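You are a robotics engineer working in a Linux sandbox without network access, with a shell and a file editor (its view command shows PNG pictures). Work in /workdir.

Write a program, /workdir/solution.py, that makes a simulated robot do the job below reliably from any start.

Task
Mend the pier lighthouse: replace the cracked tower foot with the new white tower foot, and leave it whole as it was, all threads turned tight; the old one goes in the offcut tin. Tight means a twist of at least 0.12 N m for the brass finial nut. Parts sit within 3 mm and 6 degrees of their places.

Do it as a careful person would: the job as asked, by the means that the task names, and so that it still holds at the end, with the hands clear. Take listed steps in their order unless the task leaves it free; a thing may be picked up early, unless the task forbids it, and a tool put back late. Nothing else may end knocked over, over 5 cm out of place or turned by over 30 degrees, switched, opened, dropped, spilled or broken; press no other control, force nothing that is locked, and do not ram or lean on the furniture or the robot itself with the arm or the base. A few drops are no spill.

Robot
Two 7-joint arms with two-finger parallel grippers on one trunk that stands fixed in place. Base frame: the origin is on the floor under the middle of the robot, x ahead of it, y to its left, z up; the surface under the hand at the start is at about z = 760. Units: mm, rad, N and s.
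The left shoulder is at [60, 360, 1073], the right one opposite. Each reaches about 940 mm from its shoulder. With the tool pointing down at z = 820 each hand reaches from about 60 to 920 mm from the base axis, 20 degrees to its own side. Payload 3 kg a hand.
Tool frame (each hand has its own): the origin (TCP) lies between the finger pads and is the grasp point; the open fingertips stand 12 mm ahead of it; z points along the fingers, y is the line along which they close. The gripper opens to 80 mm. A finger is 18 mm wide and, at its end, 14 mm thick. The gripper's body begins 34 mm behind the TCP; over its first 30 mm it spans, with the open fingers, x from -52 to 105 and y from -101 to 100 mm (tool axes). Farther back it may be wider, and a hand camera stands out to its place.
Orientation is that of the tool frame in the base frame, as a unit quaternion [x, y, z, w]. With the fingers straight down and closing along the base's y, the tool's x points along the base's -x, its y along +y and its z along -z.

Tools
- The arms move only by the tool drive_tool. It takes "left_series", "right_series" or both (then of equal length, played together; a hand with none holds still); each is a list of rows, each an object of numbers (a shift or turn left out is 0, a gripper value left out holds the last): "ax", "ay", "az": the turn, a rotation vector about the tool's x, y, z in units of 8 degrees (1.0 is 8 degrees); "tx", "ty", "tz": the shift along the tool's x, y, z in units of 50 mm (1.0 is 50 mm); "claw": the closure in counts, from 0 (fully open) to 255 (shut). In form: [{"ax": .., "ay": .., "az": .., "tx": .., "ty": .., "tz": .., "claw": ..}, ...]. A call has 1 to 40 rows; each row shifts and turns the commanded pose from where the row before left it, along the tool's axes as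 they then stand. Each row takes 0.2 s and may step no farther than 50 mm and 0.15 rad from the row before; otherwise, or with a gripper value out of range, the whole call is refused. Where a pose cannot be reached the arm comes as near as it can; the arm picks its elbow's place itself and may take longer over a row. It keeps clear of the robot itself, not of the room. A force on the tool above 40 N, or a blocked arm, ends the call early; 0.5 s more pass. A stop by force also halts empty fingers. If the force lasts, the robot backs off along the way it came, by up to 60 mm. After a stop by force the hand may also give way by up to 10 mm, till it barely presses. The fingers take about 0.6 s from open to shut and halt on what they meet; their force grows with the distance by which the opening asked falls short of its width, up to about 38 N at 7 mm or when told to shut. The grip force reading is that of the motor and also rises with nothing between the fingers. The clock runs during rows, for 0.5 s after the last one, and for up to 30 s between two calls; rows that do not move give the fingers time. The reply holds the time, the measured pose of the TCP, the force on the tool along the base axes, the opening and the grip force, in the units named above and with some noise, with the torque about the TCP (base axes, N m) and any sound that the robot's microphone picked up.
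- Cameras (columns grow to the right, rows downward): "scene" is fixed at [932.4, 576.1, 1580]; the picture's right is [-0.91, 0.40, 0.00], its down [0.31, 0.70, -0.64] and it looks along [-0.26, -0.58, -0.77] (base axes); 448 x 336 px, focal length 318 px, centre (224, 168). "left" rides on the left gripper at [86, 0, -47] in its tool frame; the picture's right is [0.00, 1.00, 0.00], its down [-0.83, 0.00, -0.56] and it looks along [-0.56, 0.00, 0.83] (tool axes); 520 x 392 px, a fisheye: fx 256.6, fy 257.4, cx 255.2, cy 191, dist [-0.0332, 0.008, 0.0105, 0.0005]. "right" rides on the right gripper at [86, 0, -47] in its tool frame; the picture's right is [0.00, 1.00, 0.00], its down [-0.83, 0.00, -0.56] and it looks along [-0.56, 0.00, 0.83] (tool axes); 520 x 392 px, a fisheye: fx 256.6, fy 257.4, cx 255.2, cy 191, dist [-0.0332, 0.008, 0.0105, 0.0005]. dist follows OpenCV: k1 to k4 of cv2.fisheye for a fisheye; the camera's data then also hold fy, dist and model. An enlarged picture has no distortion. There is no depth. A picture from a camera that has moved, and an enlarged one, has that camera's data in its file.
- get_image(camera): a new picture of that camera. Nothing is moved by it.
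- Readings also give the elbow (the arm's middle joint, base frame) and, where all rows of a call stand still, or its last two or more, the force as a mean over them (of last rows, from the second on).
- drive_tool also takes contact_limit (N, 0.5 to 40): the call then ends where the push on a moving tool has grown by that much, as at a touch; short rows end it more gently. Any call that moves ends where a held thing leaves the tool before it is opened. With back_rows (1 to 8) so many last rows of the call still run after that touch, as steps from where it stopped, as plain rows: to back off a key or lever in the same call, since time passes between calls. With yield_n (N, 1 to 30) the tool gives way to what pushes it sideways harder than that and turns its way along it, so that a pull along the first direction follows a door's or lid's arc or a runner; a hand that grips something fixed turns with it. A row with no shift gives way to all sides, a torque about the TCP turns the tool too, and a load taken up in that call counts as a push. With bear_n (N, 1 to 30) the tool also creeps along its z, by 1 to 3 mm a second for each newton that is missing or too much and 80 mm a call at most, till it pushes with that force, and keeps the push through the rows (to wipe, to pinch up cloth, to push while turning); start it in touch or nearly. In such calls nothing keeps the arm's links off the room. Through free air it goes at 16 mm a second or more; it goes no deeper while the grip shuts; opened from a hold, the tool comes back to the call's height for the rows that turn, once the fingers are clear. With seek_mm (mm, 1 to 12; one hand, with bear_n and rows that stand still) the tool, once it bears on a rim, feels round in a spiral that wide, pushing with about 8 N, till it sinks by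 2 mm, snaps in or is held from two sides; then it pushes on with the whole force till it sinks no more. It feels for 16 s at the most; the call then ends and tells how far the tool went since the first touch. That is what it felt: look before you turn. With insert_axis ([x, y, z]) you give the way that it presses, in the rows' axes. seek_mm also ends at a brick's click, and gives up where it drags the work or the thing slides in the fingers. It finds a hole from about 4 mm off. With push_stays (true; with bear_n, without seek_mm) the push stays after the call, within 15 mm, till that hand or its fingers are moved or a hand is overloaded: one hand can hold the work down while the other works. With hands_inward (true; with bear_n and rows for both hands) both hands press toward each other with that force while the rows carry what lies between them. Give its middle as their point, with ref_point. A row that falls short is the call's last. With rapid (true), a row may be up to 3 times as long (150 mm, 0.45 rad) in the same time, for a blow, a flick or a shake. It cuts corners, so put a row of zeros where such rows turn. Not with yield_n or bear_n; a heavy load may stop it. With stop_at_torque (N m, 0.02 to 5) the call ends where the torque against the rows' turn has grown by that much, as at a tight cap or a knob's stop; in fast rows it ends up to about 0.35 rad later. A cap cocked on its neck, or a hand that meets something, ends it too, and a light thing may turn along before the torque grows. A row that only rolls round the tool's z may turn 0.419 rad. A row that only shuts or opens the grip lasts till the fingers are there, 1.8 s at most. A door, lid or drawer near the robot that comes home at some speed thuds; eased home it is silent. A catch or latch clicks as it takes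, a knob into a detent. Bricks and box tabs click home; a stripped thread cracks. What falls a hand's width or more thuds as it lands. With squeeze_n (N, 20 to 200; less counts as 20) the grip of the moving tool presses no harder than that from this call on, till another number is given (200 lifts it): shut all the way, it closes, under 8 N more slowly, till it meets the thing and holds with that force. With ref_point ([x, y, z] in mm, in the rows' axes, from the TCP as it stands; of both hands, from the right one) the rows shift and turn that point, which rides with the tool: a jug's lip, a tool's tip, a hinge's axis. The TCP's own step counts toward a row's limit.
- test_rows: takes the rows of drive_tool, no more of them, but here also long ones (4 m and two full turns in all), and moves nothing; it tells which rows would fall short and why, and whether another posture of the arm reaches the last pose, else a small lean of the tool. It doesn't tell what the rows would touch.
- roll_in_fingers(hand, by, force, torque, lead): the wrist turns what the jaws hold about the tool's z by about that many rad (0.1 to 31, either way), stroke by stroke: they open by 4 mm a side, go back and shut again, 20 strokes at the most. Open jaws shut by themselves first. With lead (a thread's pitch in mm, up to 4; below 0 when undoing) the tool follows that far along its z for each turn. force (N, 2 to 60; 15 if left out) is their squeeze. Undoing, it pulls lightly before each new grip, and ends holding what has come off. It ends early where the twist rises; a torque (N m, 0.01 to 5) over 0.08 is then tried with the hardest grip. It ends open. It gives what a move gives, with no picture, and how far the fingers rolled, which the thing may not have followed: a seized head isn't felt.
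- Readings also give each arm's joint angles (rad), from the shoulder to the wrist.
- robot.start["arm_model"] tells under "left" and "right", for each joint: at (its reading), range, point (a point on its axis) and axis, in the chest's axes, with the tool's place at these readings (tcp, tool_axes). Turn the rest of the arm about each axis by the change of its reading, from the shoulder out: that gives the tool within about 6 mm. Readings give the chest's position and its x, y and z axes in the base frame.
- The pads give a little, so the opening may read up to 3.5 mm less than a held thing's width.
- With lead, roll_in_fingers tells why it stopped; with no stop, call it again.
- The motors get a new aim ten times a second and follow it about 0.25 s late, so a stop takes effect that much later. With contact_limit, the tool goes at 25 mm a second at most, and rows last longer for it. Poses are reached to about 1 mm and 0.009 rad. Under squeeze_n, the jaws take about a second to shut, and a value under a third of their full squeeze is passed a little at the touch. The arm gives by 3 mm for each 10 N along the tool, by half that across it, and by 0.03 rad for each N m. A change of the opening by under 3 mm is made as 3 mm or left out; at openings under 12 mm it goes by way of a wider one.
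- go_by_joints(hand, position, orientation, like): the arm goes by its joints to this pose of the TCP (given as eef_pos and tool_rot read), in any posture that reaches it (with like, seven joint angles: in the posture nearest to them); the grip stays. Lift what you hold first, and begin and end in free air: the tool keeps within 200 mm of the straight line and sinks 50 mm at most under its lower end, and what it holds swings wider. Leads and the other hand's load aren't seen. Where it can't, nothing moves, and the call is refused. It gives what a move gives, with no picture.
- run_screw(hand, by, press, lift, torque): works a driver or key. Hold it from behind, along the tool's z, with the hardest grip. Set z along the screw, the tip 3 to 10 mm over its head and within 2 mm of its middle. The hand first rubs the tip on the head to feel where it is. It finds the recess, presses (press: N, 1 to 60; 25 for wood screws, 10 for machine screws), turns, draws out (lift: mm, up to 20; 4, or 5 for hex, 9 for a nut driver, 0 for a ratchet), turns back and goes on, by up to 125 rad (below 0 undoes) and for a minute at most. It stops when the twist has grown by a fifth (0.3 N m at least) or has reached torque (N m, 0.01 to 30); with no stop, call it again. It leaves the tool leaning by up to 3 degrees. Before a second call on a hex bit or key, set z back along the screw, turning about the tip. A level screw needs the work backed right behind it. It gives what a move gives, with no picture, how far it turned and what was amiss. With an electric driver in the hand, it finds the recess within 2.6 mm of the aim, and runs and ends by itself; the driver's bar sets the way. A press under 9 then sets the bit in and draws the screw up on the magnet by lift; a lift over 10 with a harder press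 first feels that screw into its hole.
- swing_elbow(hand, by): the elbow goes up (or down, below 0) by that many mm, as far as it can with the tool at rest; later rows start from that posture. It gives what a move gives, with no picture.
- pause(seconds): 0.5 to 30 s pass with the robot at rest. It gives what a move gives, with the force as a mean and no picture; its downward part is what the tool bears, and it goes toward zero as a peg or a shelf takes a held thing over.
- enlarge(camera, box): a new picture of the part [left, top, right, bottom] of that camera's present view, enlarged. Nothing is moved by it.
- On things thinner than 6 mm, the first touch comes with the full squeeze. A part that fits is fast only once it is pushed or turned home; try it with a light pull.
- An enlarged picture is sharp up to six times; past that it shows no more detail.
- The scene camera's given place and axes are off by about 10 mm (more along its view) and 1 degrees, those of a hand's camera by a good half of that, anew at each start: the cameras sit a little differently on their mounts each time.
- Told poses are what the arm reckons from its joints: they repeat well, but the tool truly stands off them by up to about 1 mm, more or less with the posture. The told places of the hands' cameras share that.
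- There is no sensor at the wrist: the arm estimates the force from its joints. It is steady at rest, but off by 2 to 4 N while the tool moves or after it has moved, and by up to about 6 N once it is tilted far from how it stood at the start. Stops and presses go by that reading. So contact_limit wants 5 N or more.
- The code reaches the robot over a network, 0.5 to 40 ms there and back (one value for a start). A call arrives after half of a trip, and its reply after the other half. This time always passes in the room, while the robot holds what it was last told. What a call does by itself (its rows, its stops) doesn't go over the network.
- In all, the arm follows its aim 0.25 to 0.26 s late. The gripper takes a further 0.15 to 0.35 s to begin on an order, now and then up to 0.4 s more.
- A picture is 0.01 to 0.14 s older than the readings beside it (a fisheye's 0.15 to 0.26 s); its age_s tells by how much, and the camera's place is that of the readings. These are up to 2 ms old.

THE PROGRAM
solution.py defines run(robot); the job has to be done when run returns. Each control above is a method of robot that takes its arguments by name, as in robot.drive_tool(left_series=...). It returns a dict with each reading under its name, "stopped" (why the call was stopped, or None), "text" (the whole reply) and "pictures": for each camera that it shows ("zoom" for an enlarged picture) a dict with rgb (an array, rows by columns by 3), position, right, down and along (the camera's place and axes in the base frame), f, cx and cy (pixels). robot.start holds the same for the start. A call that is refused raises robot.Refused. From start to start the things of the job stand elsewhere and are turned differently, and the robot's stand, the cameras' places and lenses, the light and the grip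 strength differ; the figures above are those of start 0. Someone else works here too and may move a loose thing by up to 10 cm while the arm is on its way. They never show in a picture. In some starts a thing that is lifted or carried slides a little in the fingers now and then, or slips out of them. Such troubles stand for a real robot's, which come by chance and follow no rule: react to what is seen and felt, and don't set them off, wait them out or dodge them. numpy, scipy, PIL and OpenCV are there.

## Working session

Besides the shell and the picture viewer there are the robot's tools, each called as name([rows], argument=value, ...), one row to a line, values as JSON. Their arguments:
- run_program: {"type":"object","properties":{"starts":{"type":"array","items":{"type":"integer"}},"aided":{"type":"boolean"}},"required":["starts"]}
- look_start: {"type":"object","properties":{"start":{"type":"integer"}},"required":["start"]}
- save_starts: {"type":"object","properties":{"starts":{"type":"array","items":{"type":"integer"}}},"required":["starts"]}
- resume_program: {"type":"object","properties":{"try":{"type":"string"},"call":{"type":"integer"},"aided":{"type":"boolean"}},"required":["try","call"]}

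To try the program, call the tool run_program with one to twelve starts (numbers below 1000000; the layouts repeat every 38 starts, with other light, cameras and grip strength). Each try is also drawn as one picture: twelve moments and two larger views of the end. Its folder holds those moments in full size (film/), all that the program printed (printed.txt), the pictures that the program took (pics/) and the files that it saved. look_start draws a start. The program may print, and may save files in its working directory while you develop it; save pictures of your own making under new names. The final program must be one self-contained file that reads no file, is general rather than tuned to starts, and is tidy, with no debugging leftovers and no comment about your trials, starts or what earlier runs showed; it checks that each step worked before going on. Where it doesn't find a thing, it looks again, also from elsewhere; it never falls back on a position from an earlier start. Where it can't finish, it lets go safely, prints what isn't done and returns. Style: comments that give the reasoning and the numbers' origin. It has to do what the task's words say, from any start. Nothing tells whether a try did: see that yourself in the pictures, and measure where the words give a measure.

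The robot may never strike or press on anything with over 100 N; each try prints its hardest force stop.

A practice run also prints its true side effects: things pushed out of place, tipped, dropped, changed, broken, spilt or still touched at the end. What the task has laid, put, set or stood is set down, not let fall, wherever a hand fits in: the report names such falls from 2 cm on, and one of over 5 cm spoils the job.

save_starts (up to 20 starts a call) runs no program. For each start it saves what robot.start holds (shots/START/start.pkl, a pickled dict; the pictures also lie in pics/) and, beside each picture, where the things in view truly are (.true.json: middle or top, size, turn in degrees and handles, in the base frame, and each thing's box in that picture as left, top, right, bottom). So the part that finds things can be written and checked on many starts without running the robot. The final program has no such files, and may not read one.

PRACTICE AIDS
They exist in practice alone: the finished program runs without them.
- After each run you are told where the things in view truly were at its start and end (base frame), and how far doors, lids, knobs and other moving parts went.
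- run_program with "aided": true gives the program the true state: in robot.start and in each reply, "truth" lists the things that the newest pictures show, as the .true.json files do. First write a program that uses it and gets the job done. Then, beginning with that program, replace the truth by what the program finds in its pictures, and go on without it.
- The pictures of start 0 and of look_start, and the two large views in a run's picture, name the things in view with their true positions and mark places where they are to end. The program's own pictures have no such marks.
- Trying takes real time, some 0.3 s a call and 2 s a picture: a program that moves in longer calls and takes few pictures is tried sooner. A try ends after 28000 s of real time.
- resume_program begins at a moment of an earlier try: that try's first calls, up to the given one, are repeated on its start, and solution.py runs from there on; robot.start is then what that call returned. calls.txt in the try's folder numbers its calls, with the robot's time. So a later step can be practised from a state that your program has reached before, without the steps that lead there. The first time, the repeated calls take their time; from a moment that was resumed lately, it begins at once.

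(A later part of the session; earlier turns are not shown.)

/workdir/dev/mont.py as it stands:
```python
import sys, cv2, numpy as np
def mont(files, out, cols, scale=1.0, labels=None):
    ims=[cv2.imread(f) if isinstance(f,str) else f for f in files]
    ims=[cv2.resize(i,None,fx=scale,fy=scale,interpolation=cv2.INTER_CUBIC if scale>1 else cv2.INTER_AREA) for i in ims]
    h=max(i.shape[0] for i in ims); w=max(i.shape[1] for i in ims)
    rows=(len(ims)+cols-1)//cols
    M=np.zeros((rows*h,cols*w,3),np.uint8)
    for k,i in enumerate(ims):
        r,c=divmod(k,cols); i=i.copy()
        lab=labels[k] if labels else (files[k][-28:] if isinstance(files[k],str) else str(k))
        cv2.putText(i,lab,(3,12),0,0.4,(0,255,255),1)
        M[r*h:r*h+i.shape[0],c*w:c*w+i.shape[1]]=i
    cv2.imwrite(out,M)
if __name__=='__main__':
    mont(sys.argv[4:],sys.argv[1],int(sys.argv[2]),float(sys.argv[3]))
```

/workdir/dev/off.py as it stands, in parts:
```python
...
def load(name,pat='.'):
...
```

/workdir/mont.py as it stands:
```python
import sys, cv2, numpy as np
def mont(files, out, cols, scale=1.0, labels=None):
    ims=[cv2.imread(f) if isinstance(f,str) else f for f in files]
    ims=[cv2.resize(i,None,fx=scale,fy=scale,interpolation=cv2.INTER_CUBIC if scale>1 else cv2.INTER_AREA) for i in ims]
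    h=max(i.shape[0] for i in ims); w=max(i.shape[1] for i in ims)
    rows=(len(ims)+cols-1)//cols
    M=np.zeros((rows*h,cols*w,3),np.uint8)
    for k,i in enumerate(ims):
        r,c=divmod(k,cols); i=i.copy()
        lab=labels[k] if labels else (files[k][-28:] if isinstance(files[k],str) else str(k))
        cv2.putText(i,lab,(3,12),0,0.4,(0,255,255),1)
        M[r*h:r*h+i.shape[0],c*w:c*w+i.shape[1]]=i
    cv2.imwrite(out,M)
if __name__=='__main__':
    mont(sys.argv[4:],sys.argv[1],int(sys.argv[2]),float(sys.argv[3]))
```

```bash
cd /workdir && cat src/c_arm.py src/d_plan.py
```

```text
# ---------------------------------------------------------------------------- the arms

def hand_balls(pos, rot, opening):
    """Balls (x, y, z, radius) that cover the fingers, the palm, the box on its back,
    the camera and the hand's neck; sizes as given and as the other hand's camera sees them."""
    balls = [(0, side * (opening / 2 + out), z, 10) for side in (-1, 1) for out, z in ((5, 4), (12, -20))]
    balls += [(x, y, z, 12) for x in (-12, 12) for y in range(-90, 91, 18) for z in (-45, -85)]
    balls += [(-44, y, z, 10) for y in (-8, 8) for z in (-53, -76)]
    balls += [(95, 0, -66, 24), (0, 0, -135, 65), (0, 0, -190, 50), (0, 0, -240, 50)]
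    balls = np.array(balls, float)
    return np.c_[pos + balls[:, :3] @ rot.T, balls[:, 3]]


class Arm:
    """One arm with its gripper and its camera."""

    def __init__(self, robot, name):
        self.robot, self.name = robot, name
        self.mount = np.zeros(6)    # how the camera truly sits, see View
        self.read(robot.start)
        model, chest = robot.start["arm_model"][name], np.array(robot.start["chest position"])
        self.home = np.array(model["at"])
        self.low, self.high = np.array(model["range"]).T
        self.pivots, self.axes = np.array(model["point"]) + chest, np.array(model["axis"])
        self.home_pos, self.home_rot = np.array(model["tcp"]) + chest, np.array(model["tool_axes"]).T
        self.shoulder = self.pivots[1]
        self.easy_yaw = yaw_of(self.rot) + self.rolled - np.arctan2(*(self.pos - self.shoulder)[1::-1])

    def read(self, reply):
        self.pos = np.array(reply[self.name + "_eef_pos"])
        self.rot = Rotation.from_quat(reply[self.name + "_tool_rot"]).as_matrix()
        self.joints = np.array(reply[self.name + "_joint angles"])
        self.gap = reply[self.name + "_finger_gap"]

    def chain(self, joints):
        """The tool's pose and each joint's point and axis at these joint angles."""
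        rot, shift, pivots, axes = np.eye(3), np.zeros(3), [], []
        for pivot, axis, angle in zip(self.pivots, self.axes, joints - self.home):
            pivots.append(rot @ pivot + shift)
            axes.append(rot @ axis)
            step = rotation(axis * angle)
            shift, rot = shift + rot @ (pivot - step @ pivot), rot @ step
        return rot @ self.home_pos + shift, rot @ self.home_rot, np.array(pivots), np.array(axes)

    def posture(self, pos, rot):
        """Joint angles for a pose, elbow up, and their room to the limits (< 0: out of reach)."""
        middle, half = (self.low + self.high) / 2, (self.high - self.low) / 2
        best = self.joints, -1.0
        for roll in (-1.7, 1.7):
            joints = np.r_[self.home[:6], middle[6] + roll]
            for count in range(50):
                here, turned, pivots, axes = self.chain(joints)
                miss = np.r_[(pos - here) / 300, cv2.Rodrigues(rot @ turned.T)[0].ravel()]
                slope = np.vstack([np.cross(axes, here - pivots).T / 300, axes.T])
                inverse = slope.T @ np.linalg.inv(slope @ slope.T + 1e-3 * np.eye(6))
                wish = np.zeros(7)
                if count < 40:      # the last rounds only close the miss
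                    wish = -0.5 * ((joints - middle) / half) ** 5
                    wish[:3] += np.cross(axes[:3], pivots[3] - pivots[:3])[:, 2] / 1000
                step = inverse @ (miss - slope @ wish) + wish
                joints = np.clip(joints + step / max(1, 2 * np.abs(step).max()), self.low, self.high)
            # The elbow (joint 4) is straight at 0.47, well before its own limit.
            room = min((half - np.abs(joints - middle)).min(), abs(joints[3] - 0.47) + 0.05)
            if norm(miss) < 0.004 and room > best[1]:
                best = joints, room
        return best

    def wrist_balls(self, joints):
        """Balls (x, y, z, radius) that cover the wrist and the forearm, which bulges to one side."""
        _, _, pivots, axes = self.chain(joints)
        wrist, side = pivots[5], -axes[5]
        back = axes[4] * np.sign(axes[4] @ (pivots[3] - wrist))
        return np.array([[*(wrist + aside * side + behind * back), 52]
                         for aside, behind in ((0, 0), (40, 0), (80, 0), (70, 60), (55, 120), (0, 200))])

    def rows(self, poses, step=45.0, long_way=False, pace=0.14):
        """Rows from the present pose through the given ones, in straight lines."""
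        rows, pos, rot = [], self.pos, self.rot
        for goal, goal_rot in poses:
            yaw = wrap(yaw_of(goal_rot) - yaw_of(rot))
            if long_way and abs(yaw) > 0.2:
                yaw -= TURN * np.sign(yaw)
            swing = rotation_vector(rotation(-yaw * UP) @ goal_rot @ rot.T)
            count = int(max(norm(goal - pos) / step, np.hypot(yaw, norm(swing)) / pace)) + 1
            stride, first = (goal - pos) / count, rot
            for share in np.arange(1, count + 1) / count:
                turned = rotation(share * yaw * UP) @ rotation(share * swing) @ first
                values = np.r_[rot.T @ stride / 50, np.degrees(rotation_vector(rot.T @ turned)) / 8]
                rows.append(dict(zip(("tx", "ty", "tz", "ax", "ay", "az"), values.tolist())))
                rot = turned
            pos = goal
        return rows

    def drive(self, rows, **options):
        """Play rows; False if they were cut short by a touch or by the arm's reach."""
        for first in range(0, len(rows), 40):
            reply = self.robot.drive_tool(**{self.name + "_series": rows[first:first + 40]}, **options)
            self.read(reply)
            if reply["stopped"] or "out of reach" in reply["text"]:
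                return False
        return True

    def move(self, pos, rot=None, step=45.0):
        if not self.drive(self.rows([(pos, self.rot if rot is None else rot)], step)):
            raise Trouble("the %s arm was stopped on its way" % self.name)

    def rise(self, height):
        if self.pos[2] < height - 2:
            self.move(at(self.pos, height), step=20.0)

    def follow(self, poses, then=()):
        """Go through the poses, turning whichever way round lets the arm also reach those to come."""
        for long_way in (False, True):
            rows = self.rows([*poses, *then], 120.0, long_way, pace=0.3)
            if "every row is in reach" in self.robot.test_rows(**{self.name + "_series": rows})["text"]:
                return self.drive(self.rows(poses, long_way=long_way))
        return False

    def unwind(self, pos, rot, like):
        """Change the posture by a joint move. It may sag by 50 mm, so it is made that much higher."""
        self.follow([(at(self.pos, max(self.pos[2], CLEAR + 50)), self.rot)])
        try:
            self.read(self.robot.go_by_joints(
                hand=self.name, position=at(pos, max(pos[2], CLEAR + 50)).tolist(),
                orientation=Rotation.from_matrix(rot).as_quat().tolist(), like=like.tolist()))
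        except self.robot.Refused:
            return False
        return True

    def travel(self, pos, rot, work=None):
        """Go to a pose over the top of things, in a posture that also reaches the place of work."""
        self.rise(CLEAR)
        work = pos if work is None else work
        way, then = [(at(pos, max(CLEAR, pos[2])), rot), (pos, rot)], [(work, rot)]
        if self.follow(way, then):
            return True
        # Upright, at half the reach and with the last joint mid-range, the hand can turn every way.
        bearing = np.arctan2(*(pos + self.pos - 2 * self.shoulder)[1::-1])
        hub = at(self.shoulder + 520 * towards(bearing), CLEAR + 50), facing(bearing + self.easy_yaw)
        if (self.follow([hub]) or self.unwind(*hub, self.posture(*hub)[0])) and self.follow(way, then):
            return True
        like = self.posture(work, rot)[0]
        return any(self.unwind(via, rot, like) and self.follow(way, then) for via in (pos, hub[0]))

    def feel_down(self, pos, rot, step=2.0):
        """Sink to pos or onto what is in the way; returns by how much it stays above pos."""
        touch = np.inf
        # Joint friction shifts the force reading by up to 8 N, so a touch is more, and is felt twice.
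        while not self.drive(self.rows([(pos, rot)], step), contact_limit=9) and touch - self.pos[2] > 1:
            touch = self.pos[2]
            self.move(self.pos + 2 * UP, rot)
        return self.pos[2] - pos[2]

    def open(self, width):
        self.drive([{"claw": int(255 * (1 - min(width, 80) / 80))}])

    def shut(self):
        self.drive([{"claw": 255}])

    def roll(self, angle, advance=0.0, pace=0.41):
        """Rows that roll about the fingers' axis (clockwise from above) and advance along it."""
        count = int(abs(angle) / pace) + 1
        return [{"az": float(np.degrees(angle) / 8 / count), "tz": float(advance / 50 / count)}] * count

    @property
    def rolled(self):
        """How far the last joint stands clockwise from the middle of its range."""
        return (self.joints[6] - (self.low[6] + self.high[6]) / 2) * np.sign(self.axes[6] @ self.home_rot[:, 2])

    def rest(self):
        """Up and out to its own side, where the other arm has room."""
        self.travel(at(self.shoulder * [1, 1.2, 1] + [340, 0, 0], TABLE + 340), facing(0))

    def look(self):
        """A wide picture. It lags by a quarter second, so the arm first stands still."""
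        self.drive(STILL)
        return View(self.robot.get_image(camera=self.name)["pictures"][self.name], self)

    def look_at(self, points):
        """An enlarged picture that takes in these points."""
        self.drive(STILL)
        lens = dict(self.robot.start["pictures"][self.name], position=self.pos + self.rot @ CAMERA)
        turned = self.rot @ Rotation.from_quat(self.robot.start[self.name + "_tool_rot"]).as_matrix().T
        for axis in ("right", "down", "along"):
            lens[axis] = turned @ lens[axis]
        pixels, size = View(lens, self).project(np.array(points)), np.array(lens["rgb"].shape[1::-1])
        half = np.clip(np.ptp(pixels, axis=0).max() / 2, 44, size[1] / 2 - 1)     # sharp up to six times
        middle = np.clip((pixels.min(0) + pixels.max(0)) / 2, half, size - half)
        box = [int(side) for side in np.r_[middle - half, middle + half]]
        return View(self.robot.enlarge(camera=self.name, box=box)["pictures"]["zoom"], self)


# ----------------------------------------------------------------------------- the job

YAWS = np.arange(24) * TURN / 24


class Bench:
    """What is known to be on the table, and where a hand has room among it."""

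    def __init__(self):
        self.axis, self.heading = None, None    # the rod's place and the pier's direction
        self.stack = [OLD_FOOT, TOWER_TOP, GALLERY, LANTERN, ROOF, NUT]
        self.places = {}                        # of the parts that stand on the table
        self.tin = None                         # x, y, direction
        self.bare_votes = self.all_votes = 0.0
        self.free = None                        # distance to the nearest thing; < 0 within things

    def note(self, view):
        bare, weight = bare_table(view)
        self.bare_votes, self.all_votes = self.bare_votes + bare * weight, self.all_votes + weight
        bare = (self.bare_votes > 0.6 * self.all_votes + 0.01).astype(np.uint8)
        outside, inside = (cv2.distanceTransform(mask, cv2.DIST_L2, 5) for mask in (bare, 1 - bare))
        self.free = CELL * (outside - inside)

    def posts(self, but):
        """The known things as upright cylinders (x, y, radius, height)."""
        along = np.array([np.cos(self.heading), np.sin(self.heading)])
        posts = [(*self.axis, 24, 156)] + [(*(self.axis + step * along), 14, 24) for step in (-55, -35, 35, 55)]
        posts += [(*xy, part.radius, max(part.height, 16)) for part, xy in self.places.items() if part is not but]
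        if self.tin is not None:
            posts += [(x, y, 2, TIN_HEIGHT) for x, y, _ in tin_rim(self.tin)[::4]]
        return np.array(posts)

    def crowding(self, balls, part, pos):
        """A cost for coming within 15 mm of known things, and a milder one for the others,
        which are taken to be the taller the wider they are."""
        posts, underside = self.posts(part), balls[:, 2] - balls[:, 3] - TABLE
        if norm(pos[:2] - self.axis) < 10:      # working on the tower itself
            posts = posts[1:]
        beside = np.maximum(norm(balls[:, None, :2] - posts[:, :2]) - posts[:, 2], 0)
        above = np.maximum(balls[:, 2:3] - TABLE - posts[:, 3], 0)
        room = (np.hypot(beside, above) - balls[:, 3:]).min()
        unknown = (beside.min(1) > 45) & (norm(balls[:, :2] - pos[:2]) > 45)
        guessed = np.clip(10 - 2 * on_plan(self.free, balls[:, :2]), 0, 110) * unknown
        return 20 * ramp(room, 15, -8) ** 2 + 3 * ramp(guessed - underside, 0, 40).max()

    def stance(self, arm, part, options, liked):
        """The best of the options (cost, TCP, yaw) for holding a part, turning little from liked."""
        ranked, best = [], (np.inf, None, None)
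        for cost, pos, yaw in options:
            balls = hand_balls(pos, facing(yaw, part.lean), part.width + 14)
            ranked.append((cost + self.crowding(balls, part, pos) + 0.3 * abs(wrap(yaw - liked)), pos, yaw))
        for cost, pos, yaw in sorted(ranked, key=lambda option: option[0]):
            if cost > best[0] - 0.2:
                break
            joints, room = arm.posture(pos, facing(yaw, part.lean))
            if room > 0:
                room = min(room, arm.posture(at(pos, CLEAR), facing(yaw, part.lean))[1])
            cost += 4 * ramp(room, 0.6, 0) ** 2 + self.crowding(arm.wrist_balls(joints), part, pos)
            if room > 0 and cost < best[0]:
                best = cost, pos, yaw
        return best

    def free_spots(self, arms, near):
        """The best few (cost, place) to stand a part: on bare table, apart, and in easy reach."""
        spots = PLAN[::10, ::10].reshape(-1, 2)
        cost = 20 * ramp(on_plan(self.free, spots), 50, 10) ** 2 + norm(spots - near) / 250
        for xy, apart in [(self.axis, 130)] + [(xy, 120 if part is NEW_FOOT else 70)
                                               for part, xy in self.places.items()]:
            cost += 20 * ramp(norm(spots - xy), apart, apart - 25) ** 2
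        for arm in arms:
            cost += 10 * ramp(np.abs(norm(spots - arm.shoulder[:2]) - 550), 200, 350) ** 2
        return [(cost[index], spots[index]) for index in np.argsort(cost)[:20]]
```

```bash
cd /workdir && cat dev/aided_job.py dev/off.py
```

```text
import pickle, time, traceback
np.set_printoptions(precision=2, suppress=True, linewidth=200)
STROKE = 5.1
PITCH = 0.8
TIP = TABLE + 145
NAMES = {OLD_FOOT: 'cracked tower foot', NEW_FOOT: 'white tower foot', TOWER_TOP: 'red tower top', GALLERY: 'black gallery', LANTERN: 'yellow lantern', ROOF: 'green roof', NUT: 'brass finial nut'}
class Spy:
    def __init__(s, robot):
        s.r = robot; s.start = robot.start; s.Refused = robot.Refused; s.log = []; s.truth = {}; s.tag = 'start'; s.last = robot.start; s.note('start', {}, robot.start)
    def note(s, name, k, rep):
        if 'left_eef_pos' in rep: s.last = rep
        for t in rep.get('truth') or []:
            n = t['name'] + ('' if 'centre' in t else '_top'); o = s.truth.get(n); c = np.array(t.get('centre') or t['top'])
            if o and norm(c - (o.get('centre') or o['top'])) > 6 and min(norm(c - s.last[h + '_eef_pos']) for h in ('left', 'right')) > 25: print('  ** JUMP', len(s.log), s.tag, n, o.get('centre') or o['top'], c, o.get('yaw'), t.get('yaw'), t.get('tilt'), 'tcp', s.last['right_eef_pos'])
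        for t in rep.get('truth') or []: s.truth[t['name'] + ('' if 'centre' in t else '_top')] = t
        s.log.append((s.tag, {a: b for a, b in rep.items() if a != 'truth'}, {a: b for a, b in s.last.items() if a not in ('pictures', 'text', 'truth', 'arm_model')}, dict(s.truth), name, {a: (len(b) if 'series' in a else b) for a, b in k.items()}))
        odd = {a: b for a, b in rep.items() if not a.startswith(('left_', 'right_', 'chest', 'every row', 'stopped', 'taken')) and a not in ('text', 'truth', 'pictures', 'arm_model', 'time') and 'allow' not in a and 'of its own' not in a}
        if odd or name == 'go_by_joints' or (rep.get('stopped') and 'contact_limit' not in k): print('  !', len(s.log) - 1, name, str(odd)[-150:], rep.get('stopped'))
        return rep
    def __getattr__(s, name):
        def f(**k):
            try: return s.note(name, k, getattr(s.r, name)(**k))
            except s.Refused as e: print('  ! refused', name, e, k.get('position')); raise
        return f
def box(xy, z0, z1, r): return [at(xy, z) + [a, b, 0] for z in (z0, z1) for a, b in ((r, 0), (-r, 0), (0, r), (0, -r), (.7*r, .7*r), (-.7*r, .7*r), (.7*r, -.7*r), (-.7*r, -.7*r))]
class Job:
    def __init__(s, r):
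        s.r = r; s.arm = Arm(r, 'right'); s.other = Arm(r, 'left'); s.b = Bench(); s.yaws = {}
    def say(s, *a):
        p = s.r.truth['model pier']; print('%3d %5.1f' % (len(s.r.log) - 1, s.r.last['time']), *a, '| pier', p['centre'][:2], p['yaw'])
    def xy(s, part): return np.array(s.r.truth[NAMES[part]]['centre'][:2])
    def tower(s, tag, z0=0, z1=160, r=40):
        s.r.tag = tag; s.arm.look_at(box(s.b.axis, TABLE + z0, TABLE + z1, r)); p = s.r.truth['model pier']
        if norm(p['centre'][:2] - s.b.axis) > 3: s.say('PIER MOVED')
        s.b.axis, s.b.heading = np.array(p['centre'][:2]), np.radians(p['yaw'])
    def vantage(s, arm, xy, tag):
        d = xy - [90, 0] - arm.shoulder[:2]; p = arm.shoulder[:2] + d * np.clip(norm(d), 380, 700) / norm(d)
        arm.travel(at(p, TABLE + 270), facing(0)); s.r.tag = tag; s.b.note(arm.look())
    def park(s, arm, part, arms=None, near=None):
        b = s.b
        c, pos, yaw = b.stance(arm, part, [(c, at(p, TABLE + part.grip), y) for c, p in b.free_spots(arms or [arm], b.axis if near is None else near) for y in YAWS], yaw_of(arm.rot))
        s.set_down(arm, part, pos, yaw); b.places[part] = pos[:2]; s.yaws[part] = yaw; s.say('parked', part.name, pos, np.degrees(yaw), c, s.xy(part))
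    def set_down(s, arm, part, pos, yaw):
        rot = facing(yaw, part.lean); assert arm.travel(pos + 10 * UP, rot, pos), ('no way', pos, yaw); s.inhand(arm, part)
        left = arm.feel_down(pos - 5 * UP, rot); print('   left', left - 5); arm.open(part.width + 10); arm.rise(pos[2] + 45)
    def inhand(s, arm, part):
        t = s.r.truth[NAMES[part]]; d = np.r_[np.array(t['centre'][:2]) - arm.pos[:2], t['foot_top_z'][0] + part.grip - arm.pos[2]]
        if norm(d) > 2 or t['tilt'] > 1: print('  ** SLID', len(s.r.log) - 1, part.name, d @ arm.rot, t['tilt'], arm.gap)
        if arm.gap < 5:
            s.r.tag = 'dropped'; arm.rise(CLEAR); arm.look(); s.r.get_image(camera='scene'); print(s.r.truth[NAMES[part]]); raise Trouble('dropped')
    def pick(s, arm, part):
        b = s.b
        for _ in range(3):
            b.places[part] = s.xy(part)
            c, pos, yaw = b.stance(arm, part, [(0, at(b.places[part], TABLE + part.grip), y) for y in YAWS], s.yaws.get(part, yaw_of(arm.rot)))
            rot = facing(yaw, part.lean); arm.open(70); assert arm.travel(pos + 45 * UP, rot, pos), ('no way', pos, yaw)
            s.r.tag = 'table ' + part.name; arm.look_at(box(pos, TABLE, TABLE + part.height, 42))
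            if norm(s.xy(part) - pos[:2]) > 3: s.say('MOVED', part.name, s.xy(part)); s.r.tag = 'moved'; arm.look(); continue
            arm.open(part.width + 14); arm.move(pos + 25 * UP, rot); left = arm.feel_down(pos, rot, 5)
            arm.shut(); s.say('pick', part.name, pos, np.degrees(yaw), c, left, arm.gap, s.xy(part))
            if abs(arm.gap - part.width) < 2.5: break
            arm.open(60); arm.rise(pos[2] + 45)
        del b.places[part]
    def stroke(s, angle, z, tag):
        arm = s.arm
        arm.drive([{'claw': 135}] + arm.roll(-np.sign(angle) * STROKE / 2 - arm.rolled))
        s.tower(tag, 0, 160, 22)
        arm.move(at(s.b.axis, z), facing(yaw_of(arm.rot))); e = arm.pos - at(s.b.axis, z)
        arm.shut()
        arm.drive([{'tz': 2.2 / 50}] + arm.roll(angle, PITCH * angle / TURN) + [{'tz': -2.2 / 50}])
        n = s.r.truth[NAMES[NUT]]; s.say(tag, e, arm.pos, arm.gap, n['foot_top_z'], 'rel', wrap(n['yaw'] - s.r.truth['model pier']['yaw'], 360))
    def rel(s): return s.r.truth[NAMES[NUT]]['yaw'] - s.r.truth['model pier']['yaw']
    def snug(s, tag):
        arm = s.arm; slips = 0; y0 = s.r.truth['model pier']['yaw']
        for k in range(3):
            arm.drive([{'claw': 135}] + arm.roll(-STROKE / 2 - arm.rolled)); s.tower(tag + ' open', 0, 160, 22)
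            arm.move(at(s.b.axis, 910), facing(yaw_of(arm.rot))); arm.shut(); arm.drive([{'tz': 2.2 / 50}]); out = []
            for i in range(18):
                r0 = s.rel(); arm.drive(arm.roll(0.28, 0.035)); s.tower(tag, 0, 160, 22)
                d = wrap(s.rel() - r0, 360); slips += d > -6; dy = wrap(s.r.truth['model pier']['yaw'] - y0, 360); out.append((int(d), int(dy), float(arm.pos[2])))
                if slips >= 8 or dy < -4: break
            s.say(tag, out[-12:], 'rel', wrap(s.rel(), 360), 'grip', s.r.last['right_grasp_force'])
            arm.drive([{'claw': 135}])
            if slips >= 8 or dy < -4: break
    def thread(s, part, yaw):
        arm, b = s.arm, s.b; rot = facing(yaw, part.lean); u = np.array([np.cos(yaw), np.sin(yaw)])
        z = TIP + part.grip
        assert arm.travel(at(b.axis + (33 if part.lean else 0) * u, z + 10), rot, at(b.axis, TABLE + part.seat + part.grip)), 'no way to rod'
        s.r.tag = 'held ' + part.name
        arm.look_at(box(b.axis, TIP, TIP, 12) + box(arm.pos, arm.pos[2] - part.grip, arm.pos[2] - part.grip + part.height, part.radius + 5))
        t = s.r.truth[NAMES[part]]; off = np.array(t['centre'][:2]) - arm.pos[:2]
        s.say('held', part.name, off, t['foot_top_z'][0] + part.grip - arm.pos[2], t['tilt'], arm.gap)
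        s.inhand(arm, part)
        off *= norm(off) > 1.3
        b.axis = np.array(s.r.truth['model pier']['centre'][:2])
        for d in ((0, 0), (1, 0), (-1, 0), (0, 1), (0, -1)):
            xy = b.axis - off + d
            arm.move(at(xy, z + 10), rot); arm.move(at(xy, z + 4), rot)
            left = arm.feel_down(at(xy, z - 8), rot); print('   enter', left, arm.pos)
            if left < 5.5: break
        if part is NUT: return
        left = arm.feel_down(at(xy, TABLE + part.seat + part.grip - 4), rot, 5); s.say('seated', left - 4)
        arm.open(part.width + 16); arm.rise(935); s.tower('on ' + part.name, 0, 150, 30)
    def run(s):
        arm, b, T = s.arm, s.b, s.r.truth
        for c, p in s.r.start['pictures'].items(): b.note(View(p, {'left': s.other, 'right': arm}.get(c)))
        b.axis = np.array(T['model pier']['centre'][:2]); b.places[NEW_FOOT] = s.xy(NEW_FOOT)
        s.other.rest(); s.r.tag = 'rest'; b.note(s.other.look())
        b.tin = np.r_[T['offcut tin_top']['top'][:2], np.radians(-96)]
        tin_arm = s.other if b.tin[1] > 0 else arm
        s.vantage(tin_arm, b.tin[:2], 'wide tin'); s.r.tag = 'tin'; tin_arm.look_at(box(b.tin, TABLE, TABLE + 28, 105))
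        if tin_arm is s.other: s.other.rest()
        s.vantage(arm, b.axis, 'wide tower'); s.tower('far', 0, 160, 80)
        s.r.tag = 'far foot'; arm.look_at(box(s.xy(NEW_FOOT), TABLE, TABLE + 36, 45))
        arm.travel(at(b.axis, TABLE + 185), facing(0))
        for w in (-2.35, -0.78, 0.78, 2.35):
            arm.drive(arm.roll(w - arm.rolled)); s.tower('calib', 0, 160, 40)
        arm.drive([{'claw': 135}]); arm.feel_down(at(b.axis, 910), arm.rot, 5)
        for i in range(9): s.stroke(-STROKE, 909.5 + min(i * 0.65, 5), 'undo%d' % i)
        arm.rise(arm.pos[2] + 7); s.tower('lifted', 0, 167, 22)
        s.park(arm, NUT)
        c, pos, yaw = b.stance(arm, OLD_FOOT, [(0, at(b.axis, 812), y) for y in YAWS], 0); rot = facing(yaw, LEAN); s.say('rod yaw', np.degrees(yaw), c)
        for part in (ROOF, LANTERN, GALLERY, TOWER_TOP, OLD_FOOT):
            arm.open(70); assert arm.travel(at(b.axis, 935), rot, at(b.axis, 812)), 'no way to rod'; s.tower('top ' + part.name, 0, 150, 30)
            arm.open(part.width + 16); left = arm.feel_down(at(b.axis, TABLE + part.seat + part.grip), rot, 5); arm.shut(); gap = arm.gap
            arm.move(at(b.axis, TIP + part.grip + 8), rot, 15); s.say('off', part.name, left, gap, arm.gap)
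            if part is not OLD_FOOT: s.park(arm, part)
        if tin_arm is not arm:
            s.park(arm, OLD_FOOT, [arm, s.other], np.array([700, 0])); arm.rest()
            s.other.travel(at(s.xy(OLD_FOOT), TABLE + 185), facing(0)); s.r.tag = 'calib left'
            for w in (-2.35, -0.78, 0.78, 2.35):
                s.other.drive(s.other.roll(w - s.other.rolled)); s.other.look_at(box(s.xy(OLD_FOOT), TABLE, TABLE + 36, 42))
            s.pick(s.other, OLD_FOOT)
        for _ in range(3):
            b.tin[:2] = T['offcut tin_top']['top'][:2]
            c, pos, ty = b.stance(tin_arm, OLD_FOOT, [(0, at(b.tin, 791), y) for y in YAWS], yaw)
            assert tin_arm.travel(pos + [33 * np.cos(ty), 33 * np.sin(ty), 130], facing(ty, LEAN), pos), 'no way to tin'; s.r.tag = 'tin held'; tin_arm.look_at(box(b.tin, TABLE, TABLE + 28, 95))
            if norm(b.tin[:2] - T['offcut tin_top']['top'][:2]) < 3: break
            s.say('TIN MOVED')
        s.set_down(tin_arm, OLD_FOOT, pos, ty); s.r.tag = 'in tin'; tin_arm.look_at(box(b.tin, TABLE, TABLE + 28, 80)); s.say('tin', c, np.degrees(ty), s.xy(OLD_FOOT))
        if tin_arm is not arm: tin_arm.rest()
        s.vantage(arm, b.places[LANTERN], 'wide parked'); s.r.tag = 'search'; arm.look_at(box(b.places[NUT], TABLE, TABLE + 20, 140)); arm.look_at(box(b.places[GALLERY], TABLE, TABLE + 20, 140))
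        for part in (NEW_FOOT, TOWER_TOP, GALLERY, LANTERN, ROOF, NUT):
            s.pick(arm, part); s.thread(part, yaw if part.lean else yaw_of(arm.rot))
        arm.drive([{'tz': -1 / 50}])
        for i in range(7): s.stroke(STROKE, 914.5 - i * 0.65, 'do%d' % i)
        s.snug('snug1')
        arm.open(70); arm.rise(TABLE + 185); s.tower('end', 0, 160, 40); arm.rise(1050)
def run(robot):
    r = Spy(robot)
    try: Job(r).run()
    except Exception: print(traceback.format_exc()[-900:])
    finally: pickle.dump(r.log, open('log.pkl', 'wb')); print('\n' * 2000)
# offline helpers
import pickle,glob,re,sys,time,numpy as np,cv2
sys.path.insert(0,'/workdir/dev')
np.set_printoptions(precision=2,suppress=True,linewidth=200)
import types
S=types.ModuleType('S'); sys.modules['S']=S
exec(compile(''.join(open(f).read() for f in ['/workdir/src/a_base.py','/workdir/src/b_vision.py']+sorted(glob.glob('/workdir/src/b[0-9]*.py'))+sorted(glob.glob('/workdir/src/[c-z]*.py'))),'all','exec'),S.__dict__)
globals().update({k:v for k,v in S.__dict__.items() if not k.startswith('__')})
from mont import mont
NAMES = {OLD_FOOT: 'cracked tower foot', NEW_FOOT: 'white tower foot', TOWER_TOP: 'red tower top', GALLERY: 'black gallery', LANTERN: 'yellow lantern', ROOF: 'green roof', NUT: 'brass finial nut'}
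BYNAME={p.name:p for p in NAMES}
class FakeArm:
    def __init__(s,name): s.name=name; s.mount=np.zeros(6)
    read=Arm.read
def load(name,pat='.'):
    arms={h:FakeArm(h) for h in('left','right')}; out=[]
    for i,tag,rep,last,T in pickle.load(open('/workdir/data/%s.pkl'%name,'rb')):
        if not re.search(pat,tag): continue
        for c,p in rep['pictures'].items():
            a=None
            if c!='scene':
                a=arms[min(arms,key=lambda h:norm(np.array(p['position'])-last[h+'_eef_pos']))]; a.read(last)
                if norm(a.pos-p['position'])>130: a=None
            v=View(p,a); v.tag,v.i,v.T,v.cam=tag,i,T,c; out.append(v)
    return arms,out
RUNS=[f.split('/')[-1][:-4] for f in sorted(glob.glob('/workdir/data/*_start*.pkl'))]
def draw(view,items,scale=1.5,im=None):
    if im is None: im=cv2.resize(view.rgb.astype(np.uint8)[...,::-1],None,fx=scale,fy=scale,interpolation=cv2.INTER_CUBIC)
    for k,(shape,pose) in enumerate(items):
        for u in view.project(placed(shape.seen(view,pose)[:,0],pose)):
            cv2.circle(im,tuple((((u+.5)*scale-.5)*16).astype(int).tolist()),14,[(255,0,255),(0,255,255),(255,255,0)][k%3],-1,cv2.LINE_AA,4)
    return im
def tpose(T,name):
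    t=T[name]; return np.array([*t['centre'][:2],t['foot_top_z'][0],np.radians(t['yaw']),0])
ALL=[OLD_FOOT,TOWER_TOP,GALLERY,LANTERN,ROOF,NUT]; NEW=[NEW_FOOT]+ALL[1:]
def loadc(name,pat):
    arms,V=load(name,pat); arms['right'].mount=pickle.load(open('/workdir/data/mounts10.pkl','rb'))[name]; return arms,V
def stats(name,E,sc=None):
    E=np.array(E); print('%-22s n=%3d'%(name,len(E)),'mean',E.mean(0),'sd',E.std(0),'max',abs(E).max(0),*(['score',np.percentile(sc,[0,10,50])] if sc else []))
def bias(v): return np.r_[v.pos+v.rot@CAMERA-v.lens['position'],0,0]
```

```bash
cd /workdir && cat dev/mont.py dev/o2.py dev/t2.py dev/t3.py dev/t5.py dev/c1.py; ls shots/1 shots/1/pics; cat shots/1/pics/*scene.true.json | head -c 3000
```

```text
import sys, cv2, numpy as np
def mont(files, out, cols, scale=1.0, labels=None):
    ims=[cv2.imread(f) if isinstance(f,str) else f for f in files]
    ims=[cv2.resize(i,None,fx=scale,fy=scale,interpolation=cv2.INTER_CUBIC if scale>1 else cv2.INTER_AREA) for i in ims]
    h=max(i.shape[0] for i in ims); w=max(i.shape[1] for i in ims)
    rows=(len(ims)+cols-1)//cols
    M=np.zeros((rows*h,cols*w,3),np.uint8)
    for k,i in enumerate(ims):
        r,c=divmod(k,cols); i=i.copy()
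        lab=labels[k] if labels else (files[k][-28:] if isinstance(files[k],str) else str(k))
        cv2.putText(i,lab,(3,12),0,0.4,(0,255,255),1)
        M[r*h:r*h+i.shape[0],c*w:c*w+i.shape[1]]=i
    cv2.imwrite(out,M)
if __name__=='__main__':
    mont(sys.argv[4:],sys.argv[1],int(sys.argv[2]),float(sys.argv[3]))
import sys; sys.path.insert(0,'dev')
from o1 import *
S=2.
GX,GY=np.meshgrid(np.arange(200,1100,S),np.arange(-850,850,S),indexing='ij')
def blur(a,s): return cv2.GaussianBlur(np.asarray(a,np.float32),(0,0),s)
def plan2(v,z):
    uv=v.project(np.stack([GX,GY,0*GX+z],-1)).astype(np.float32)
    h,w=v.rgb.shape[:2]; ok=(uv[...,0]>3)&(uv[...,0]<w-4)&(uv[...,1]>3)&(uv[...,1]<(255 if v.pic.get('model') else h-4))
    return cv2.remap(v.rgb,uv[...,0],uv[...,1],cv2.INTER_LINEAR,borderMode=cv2.BORDER_REPLICATE),ok
def ramp(x,a,b): return np.clip((x-a)/(b-a),0,1)
def colour(rgb,name):
    r,g,b=np.moveaxis(np.log(rgb+12),-1,0)
    if name=='green': return ramp(g-r,0.15,0.4)*ramp(g-b,0.0,0.15)
    if name=='teal': return ramp(g-r,0.15,0.4)*ramp(b-g,-0.12,0.0)*ramp(b-g,0.5,0.35)
    if name=='red': return ramp(r-g,0.55,0.9)*ramp(g-b,0.6,0.35)
def light(views):
    sc=0
    for v in views:
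        def seen(name,z,s):
            im,ok=plan2(v,z); return blur(colour(im,name)*ok,s/S)
        g=seen('green',887,10); r=seen('red',828,14); t=seen('teal',768,35)
        sc=sc+np.sqrt(g*(t+0.5*r))
    i=np.unravel_index(sc.argmax(),sc.shape); best=sc[i]
    far=np.hypot(GX-GX[i],GY-GY[i])>60
    return np.array([GX[i],GY[i]]),best,sc[far].max()
def bare(v):
    im,ok=plan2(v,760); L=np.log(im+15)
    rough=blur(np.abs(blur(L,1)-blur(L,4)).max(2),2)
    smooth=(rough<0.028)&ok
    smooth=cv2.morphologyEx(smooth.astype(np.uint8),cv2.MORPH_OPEN,np.ones((5,5)))
    n,lab,st,_=cv2.connectedComponentsWithStats(smooth,connectivity=4)
    bright=np.bincount(lab.ravel(),im.mean(2).ravel()); bright[0]=0
    wood=np.median(L[lab==bright.argmax()],axis=0); out=np.zeros(ok.shape,bool)
    for k in range(1,n):
        if st[k,4]>400:
            d=np.median(L[lab==k],axis=0)-wood
            if np.ptp(d)<0.22 and d.mean()>-0.7: out|=lab==k
    c,_=v.cam(); dist=np.sqrt((GX-c[0])**2+(GY-c[1])**2+(c[2]-760)**2)
    return out,ok*(v.pic['f']/dist)**2*((c[2]-760)/dist)**2,im
if __name__=='__main__':
    for n in range(40):
        st,V,T=load(n); p,b,b2=light(V.values()); print(n,p-T['model pier']['centre'][:2],'%.2f %.2f'%(b,b2),end=' | ')
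    ims=[]
    for n in (0,37,3,8,16,22):
        st,V,T=load(n); B=[bare(v) for v in V.values()]
        for m,w,im in B[1:]:
            im=im.copy(); im[m]*=[0.5,1,0.5]; ims.append(im[...,::-1].astype(np.uint8))
        m=sum(m*w for m,w,_ in B)/(sum(w for m,w,_ in B)+0.005); ims.append(np.dstack([m*255]*3).astype(np.uint8))
    mont(ims,'v/a.png',3,0.6)
from off import *
import collections
E=collections.defaultdict(list); SC=collections.defaultdict(list); ims=[]
ROD=Shape(((2.5,TIP-8),(2.5,TIP-1),(1.5,TIP))); ROD.edges=ROD.edges[1:]
for name in RUNS:
    arms,V=loadc(name,'^held')
    for v in V:
        part=BYNAME[v.tag[5:]]
        if abs(v.gap-part.width)>3: continue
        tp=tpose(v.T,'model pier')+bias(v); parts=NEW[:NEW.index(part)]; T=v.T[NAMES[part]]
        q,sc=fit(v,tower_shape(parts),tp,(3,3,0,.1,0))
        r=polish([v],ROD,q,(1,1,0,0,0),.6); rsc=match(v,ROD,r[None],.3)[0]
        sh=part_shape(part); g=np.r_[v.pos-part.grip*UP,yaw_of(v.rot),0]
        C=[]
        for t in (-.24,-.12,0,.12,.24):
            h=polish([v],sh,search(v,sh,g+[0,0,0,0,t],(9,9,6,0,0),1.5),(3,3,3,0,.1)); C.append((match(v,sh,h[None],.3)[0],h))
        sc,h=max(C,key=lambda c:c[0]-.3*abs(c[1][4]))
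        c=placed(np.array([[0,0,(T['foot_top_z'][1]-T['foot_top_z'][0])/2],[0,0,part.grip]]),h)
        true=np.array(v.T['model pier']['centre'][:2])-T['centre'][:2]
        k='nut' if part is NUT else 'lean'
        E['tower '+k].append(q[:2]-c[0,:2]-true); E['rod '+k].append(r[:2]-c[0,:2]-true); SC['rod '+k].append(rsc); E['rod-tower '+k].append((r-q)[:3]@facing(g[3]))
        if T['tilt']<1: E['inhand '+part.name].append(np.r_[(c[1]-v.pos)@facing(g[3]),h[4]*57.3])
        if part is GALLERY or T['tilt']>1: print(name,part.name,T['tilt'],[(round(float(s),2),round(float(x[4])*57.3,1)) for s,x in C])
        u=v.project(placed(np.array([[0,0,TIP]]),r))[0]; im=draw(v,[(ROD,r)],3); u=(u*3).astype(int); ims.append(cv2.getRectSubPix(im,(120,120),tuple(u.astype(float))))
for k in sorted(E): stats(k,E[k],SC[k])
mont(ims,'v/a.png',13,1)
from off import *
import collections
E=collections.defaultdict(list); P=collections.defaultdict(list)
def feat(v,rgb):
    l=np.log(rgb+10); return np.stack([l[...,0]-l[...,1],l[...,1]-l[...,2],l.max(-1)-np.log(np.median(v.rgb.max(2))+10)],-1)
def phase(v,pose,r,h,n):
    a=np.arange(360)*TURN/360; out=np.c_[np.cos(a),np.sin(a),0*a]; pts=pose[:3]+r*out+np.array(h)[:,None,None]*UP
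    to=v.camera()[0]-pts[0]; face=(out*to).sum(1)/norm(to); w=ramp(face,0,face.max())*v.shows(pts[0])
    l=np.log(v.colours(pts).mean((0,2))+10)
    from scipy.ndimage import grey_closing
    d=grey_closing(l,int(180/n),mode='wrap')-l; z=(w*d*np.exp(1j*n*a)).sum()
    return np.angle(z)/n,abs(z)/((w*d).sum()+1e-9)
for name in RUNS:
    arms,V=loadc(name,'^table|^wide parked|^calib|^far foot|^held new|^held lantern')
    for v in V:
        if v.arm is not arms['right']: continue
        parts=[BYNAME[v.tag.split(' ',1)[1]]] if v.tag[:4] in('tabl','held') else NEW if v.tag[0]=='w' else [NEW_FOOT] if v.tag[0]=='f' else [OLD_FOOT,LANTERN]
        for p in parts:
            t=tpose(v.T,NAMES[p]); pts=placed(np.vstack([ring(.5*p.radius,p.height*k)[:,0] for k in(.3,.6)]),t)
            if not v.shows(pts).all(): continue
            if v.tag!='calib' or p is OLD_FOOT: E[p.name].append(np.median(feat(v,v.colours(pts[None])[0]),0))
            if p in(NEW_FOOT,OLD_FOOT,LANTERN) and v.tag[0]!='w':
                q,_=fit(v,part_shape(p) if v.tag!='calib' else tower_shape(ALL),t*[1,1,v.tag!='calib',1,1]+[0,0,760*(v.tag=='calib'),0,0],(3,3,0,0,0)); q[2]=t[2]
                n=8 if p is LANTERN else 6
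                a,s=phase(v,q,*((13,[10,12,14]) if p is LANTERN else (20.8,[19,20,21,22])),n); P[v.tag[:5]+p.name].append((np.degrees(wrap(a-t[3]-.1,TURN/n)+.1),s))
for k in E: print(k,np.percentile(E[k],[0,10,50,90,100],axis=0).T.tolist().__repr__()[:0],*np.percentile(E[k],[0,10,50,90,100],axis=0).T)
for k in P: print(k,len(P[k]),*np.percentile(P[k],[0,10,50,90,100],axis=0).T)
from off import *
import collections
E=collections.defaultdict(list); items=[]
for name in RUNS:
    arms,V=loadc(name,'^wide parked|^far foot|^held new|^table new|^wide tower|^in tin|^tin')
    for v in V:
        if v.arm is not arms['right']: continue
        if v.tag[0]=='w':
            rgb,shown=plan_view(v,0); bare,_=bare_table(v); wood=np.log(np.median(rgb[bare],0)+10)
            for p in (NEW+[OLD_FOOT] if 'parked' in v.tag else [NEW_FOOT,'teal']):
                if p=='teal': pts=placed(np.array([[x,y,9] for x in(-55,-45,45,55) for y in(-24,24)]),tpose(v.T,'model pier'))
                else: pts=placed(ring(.5*p.radius,p.height*.8)[:,0],tpose(v.T,NAMES[p]))
                if not v.shows(pts).all(): continue
                l=np.median(np.log(v.colours(pts[None])[0]+10),0)-wood; E[getattr(p,'name',p)].append(l)
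        elif v.tag=='in tin':
            E['old in tin'].append(np.median(np.log(v.colours(placed(ring(10,36)[:,0],tpose(v.T,NAMES[OLD_FOOT]))[None])[0]+10),0)-wood)
        elif 'new' in v.tag or 'far' in v.tag: items.append((v,tpose(v.T,NAMES[NEW_FOOT])))
for k in E: print(k,len(E[k]),*np.percentile(E[k],[10,50,90],axis=0))
for O in [((22,0),(22,8.3),(18.5,36))]+[((22,0),(22,8),(r,h),(18.5,36)) for r in(19.5,20,20.5) for h in(8.1,9,10)]:
    print(O,np.median([fit(v,Shape(O,[ring(2.9,36)]),t,(3,3,1.5,0,0))[1] for v,t in items[::2]]).round(3))
from off import *
ALL=[OLD_FOOT,TOWER_TOP,GALLERY,LANTERN,ROOF,NUT]
M={}
S.MODE[:]=[int(c) for c in sys.argv[1]]
for name in RUNS[:int(sys.argv[2])]:
    arms,V=load(name,'^calib$|^far$'+('|^undo0' if name>'015' else '|snug0 open')); t=time.time()
    tp=tpose(V[0].T,'model pier'); pose=tp+[5,-5,0,0.03,0]
    pose=calibrate(V,tower_shape(ALL),pose); M[name]=arms['right'].mount
    print(name,arms['right'].mount,'err',(pose-tp)[[0,1,3]]*[1,1,57],np.array([match(v,tower_shape(ALL),pose[None],.3)[0] for v in V]).mean().round(3),'%.1fs'%(time.time()-t))
pickle.dump(M,open('data/mounts%s.pkl'%sys.argv[1],'wb'))
shots/1:
pics
start.pkl

shots/1/pics:
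000_left.json
000_left.png
000_left.true.json
000_right.json
000_right.png
000_right.true.json
000_scene.json
000_scene.png
000_scene.true.json
{"time_s": 0.0, "things": [{"name": "model pier", "centre": [693.0, -62.0, 832.0], "size": [130.0, 64.0, 145.0], "yaw": -87.0, "tilt": 0, "foot_top_z": [760.0, 905.0], "box": [85, 247, 132, 271]}, {"name": "white tower foot", "centre": [595.0, 4.0, 778.0], "size": [44.0, 44.0, 36.0], "yaw": -55.0, "tilt": 0, "foot_top_z": [760.0, 796.0], "box": [145, 242, 162, 261]}, {"name": "red tower top", "centre": [693.0, -62.0, 833.0], "size": [37.0, 37.0, 30.0], "yaw": -87.0, "tilt": 0, "foot_top_z": [818.0, 848.0], "box": [99, 229, 114, 242]}, {"name": "black gallery", "centre": [693.0, -62.0, 856.0], "size": [46.0, 46.0, 16.0], "yaw": -87.0, "tilt": 0, "foot_top_z": [848.0, 863.0], "box": [96, 220, 115, 231]}, {"name": "yellow lantern", "centre": [693.0, -62.0, 869.0], "size": [26.0, 26.0, 24.0], "yaw": -87.0, "tilt": 0, "foot_top_z": [857.0, 881.0], "box": [100, 217, 111, 227]}, {"name": "green roof", "centre": [693.0, -62.0, 888.0], "size": [34.0, 34.0, 15.0], "yaw": -87.0, "tilt": 0, "foot_top_z": [881.0, 896.0], "box": [98, 210, 112, 218]}, {"name": "brass finial nut", "centre": [693.0, -62.0, 906.0], "size": [20.0, 20.0, 20.0], "yaw": -87.0, "tilt": 0, "foot_top_z": [896.0, 916.0], "box": [100, 203, 108, 211]}, {"name": "cracked tower foot", "centre": [693.0, -62.0, 800.0], "size": [44.0, 44.0, 36.0], "yaw": -87.0, "tilt": 0, "foot_top_z": [782.0, 818.0], "box": [98, 240, 116, 256]}, {"name": "offcut tin", "top": [650.0, -560.0, 761.0], "size": [110.0, 72.0], "yaw": -90.0}, {"name": "cork sanding block", "centre": [590.0, -400.0, 772.0], "size": [71.0, 36.0, 24.0], "yaw": -82.0, "tilt": 0, "foot_top_z": [760.0, 784.0], "box": [82, 216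, 100, 228]}, {"name": "tiny jet", "centre": [590.0, -228.0, 764.0], "size": [31.0, 24.0, 8.0], "yaw": -90.0, "tilt": 0, "foot_top_z": [760.0, 769.0]}, {"name": "spare runner", "centre": [590.0, -230.0, 762.0], "size": [84.0, 64.0, 4.0], "yaw": -90.0, "tilt": 0, "foot_top_z": [760.0, 764.0], "box": [113, 230, 130, 241]}, {"name": "dusting brush", "centre": [565.0, -570.0, 776.0], "size": [173.0, 31.0, 31.0], "yaw": -87.0, "tilt": 0, "foot_top_z": [760.0, 792.0], "box": [63, 199, 89, 217]}, {"name": "offcut tin", "centre": [650.0, -560.0, 774.0], "size": [130.0, 90.0, 28.0], "yaw": -96.0, "tilt": 0, "foot_top_z": [760.0, 788.0], "box": [40, 207, 74, 225]}, {"name": "blue detail brush", "centre": [605.0, 419.0, 763.0], "size": [178.0, 7.0, 7.0], "yaw": -93.0, "tilt": 0, "foot_top_z": [760.0, 767.0], "box": [236, 299, 301, 336]}, {"name": "red paint brush", "centre": [645.0, 429.0, 763.0], "size": [178.0, 7.0, 7.0], "yaw": -86.0, "tilt": 0, "foot_top_z": [760.0, 767.0], "box": [221, 310, 276, 336]}]}
```

View /workdir/start0/pics/000_scene.png

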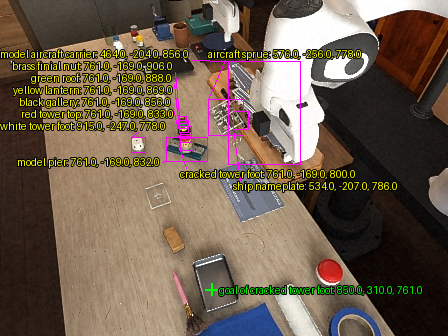

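```bash
cd /workdir && export OMP_NUM_THREADS=1 OPENBLAS_NUM_THREADS=1 && cat > dev/w0.py <<'E'
from off import *
ims=[];L=[]
for name in ['015_start100','015_start104','015_start113','015_start101']:
    arms,V=load(name,'^wide|dropped')
    for v in V[:3]:
        ims.append(v.rgb.astype(np.uint8)[...,::-1]); L.append(name+v.tag)
mont(ims,'v/a.png',3,1,L)
E
python3 dev/w0.py
```

```text
(no output)
```

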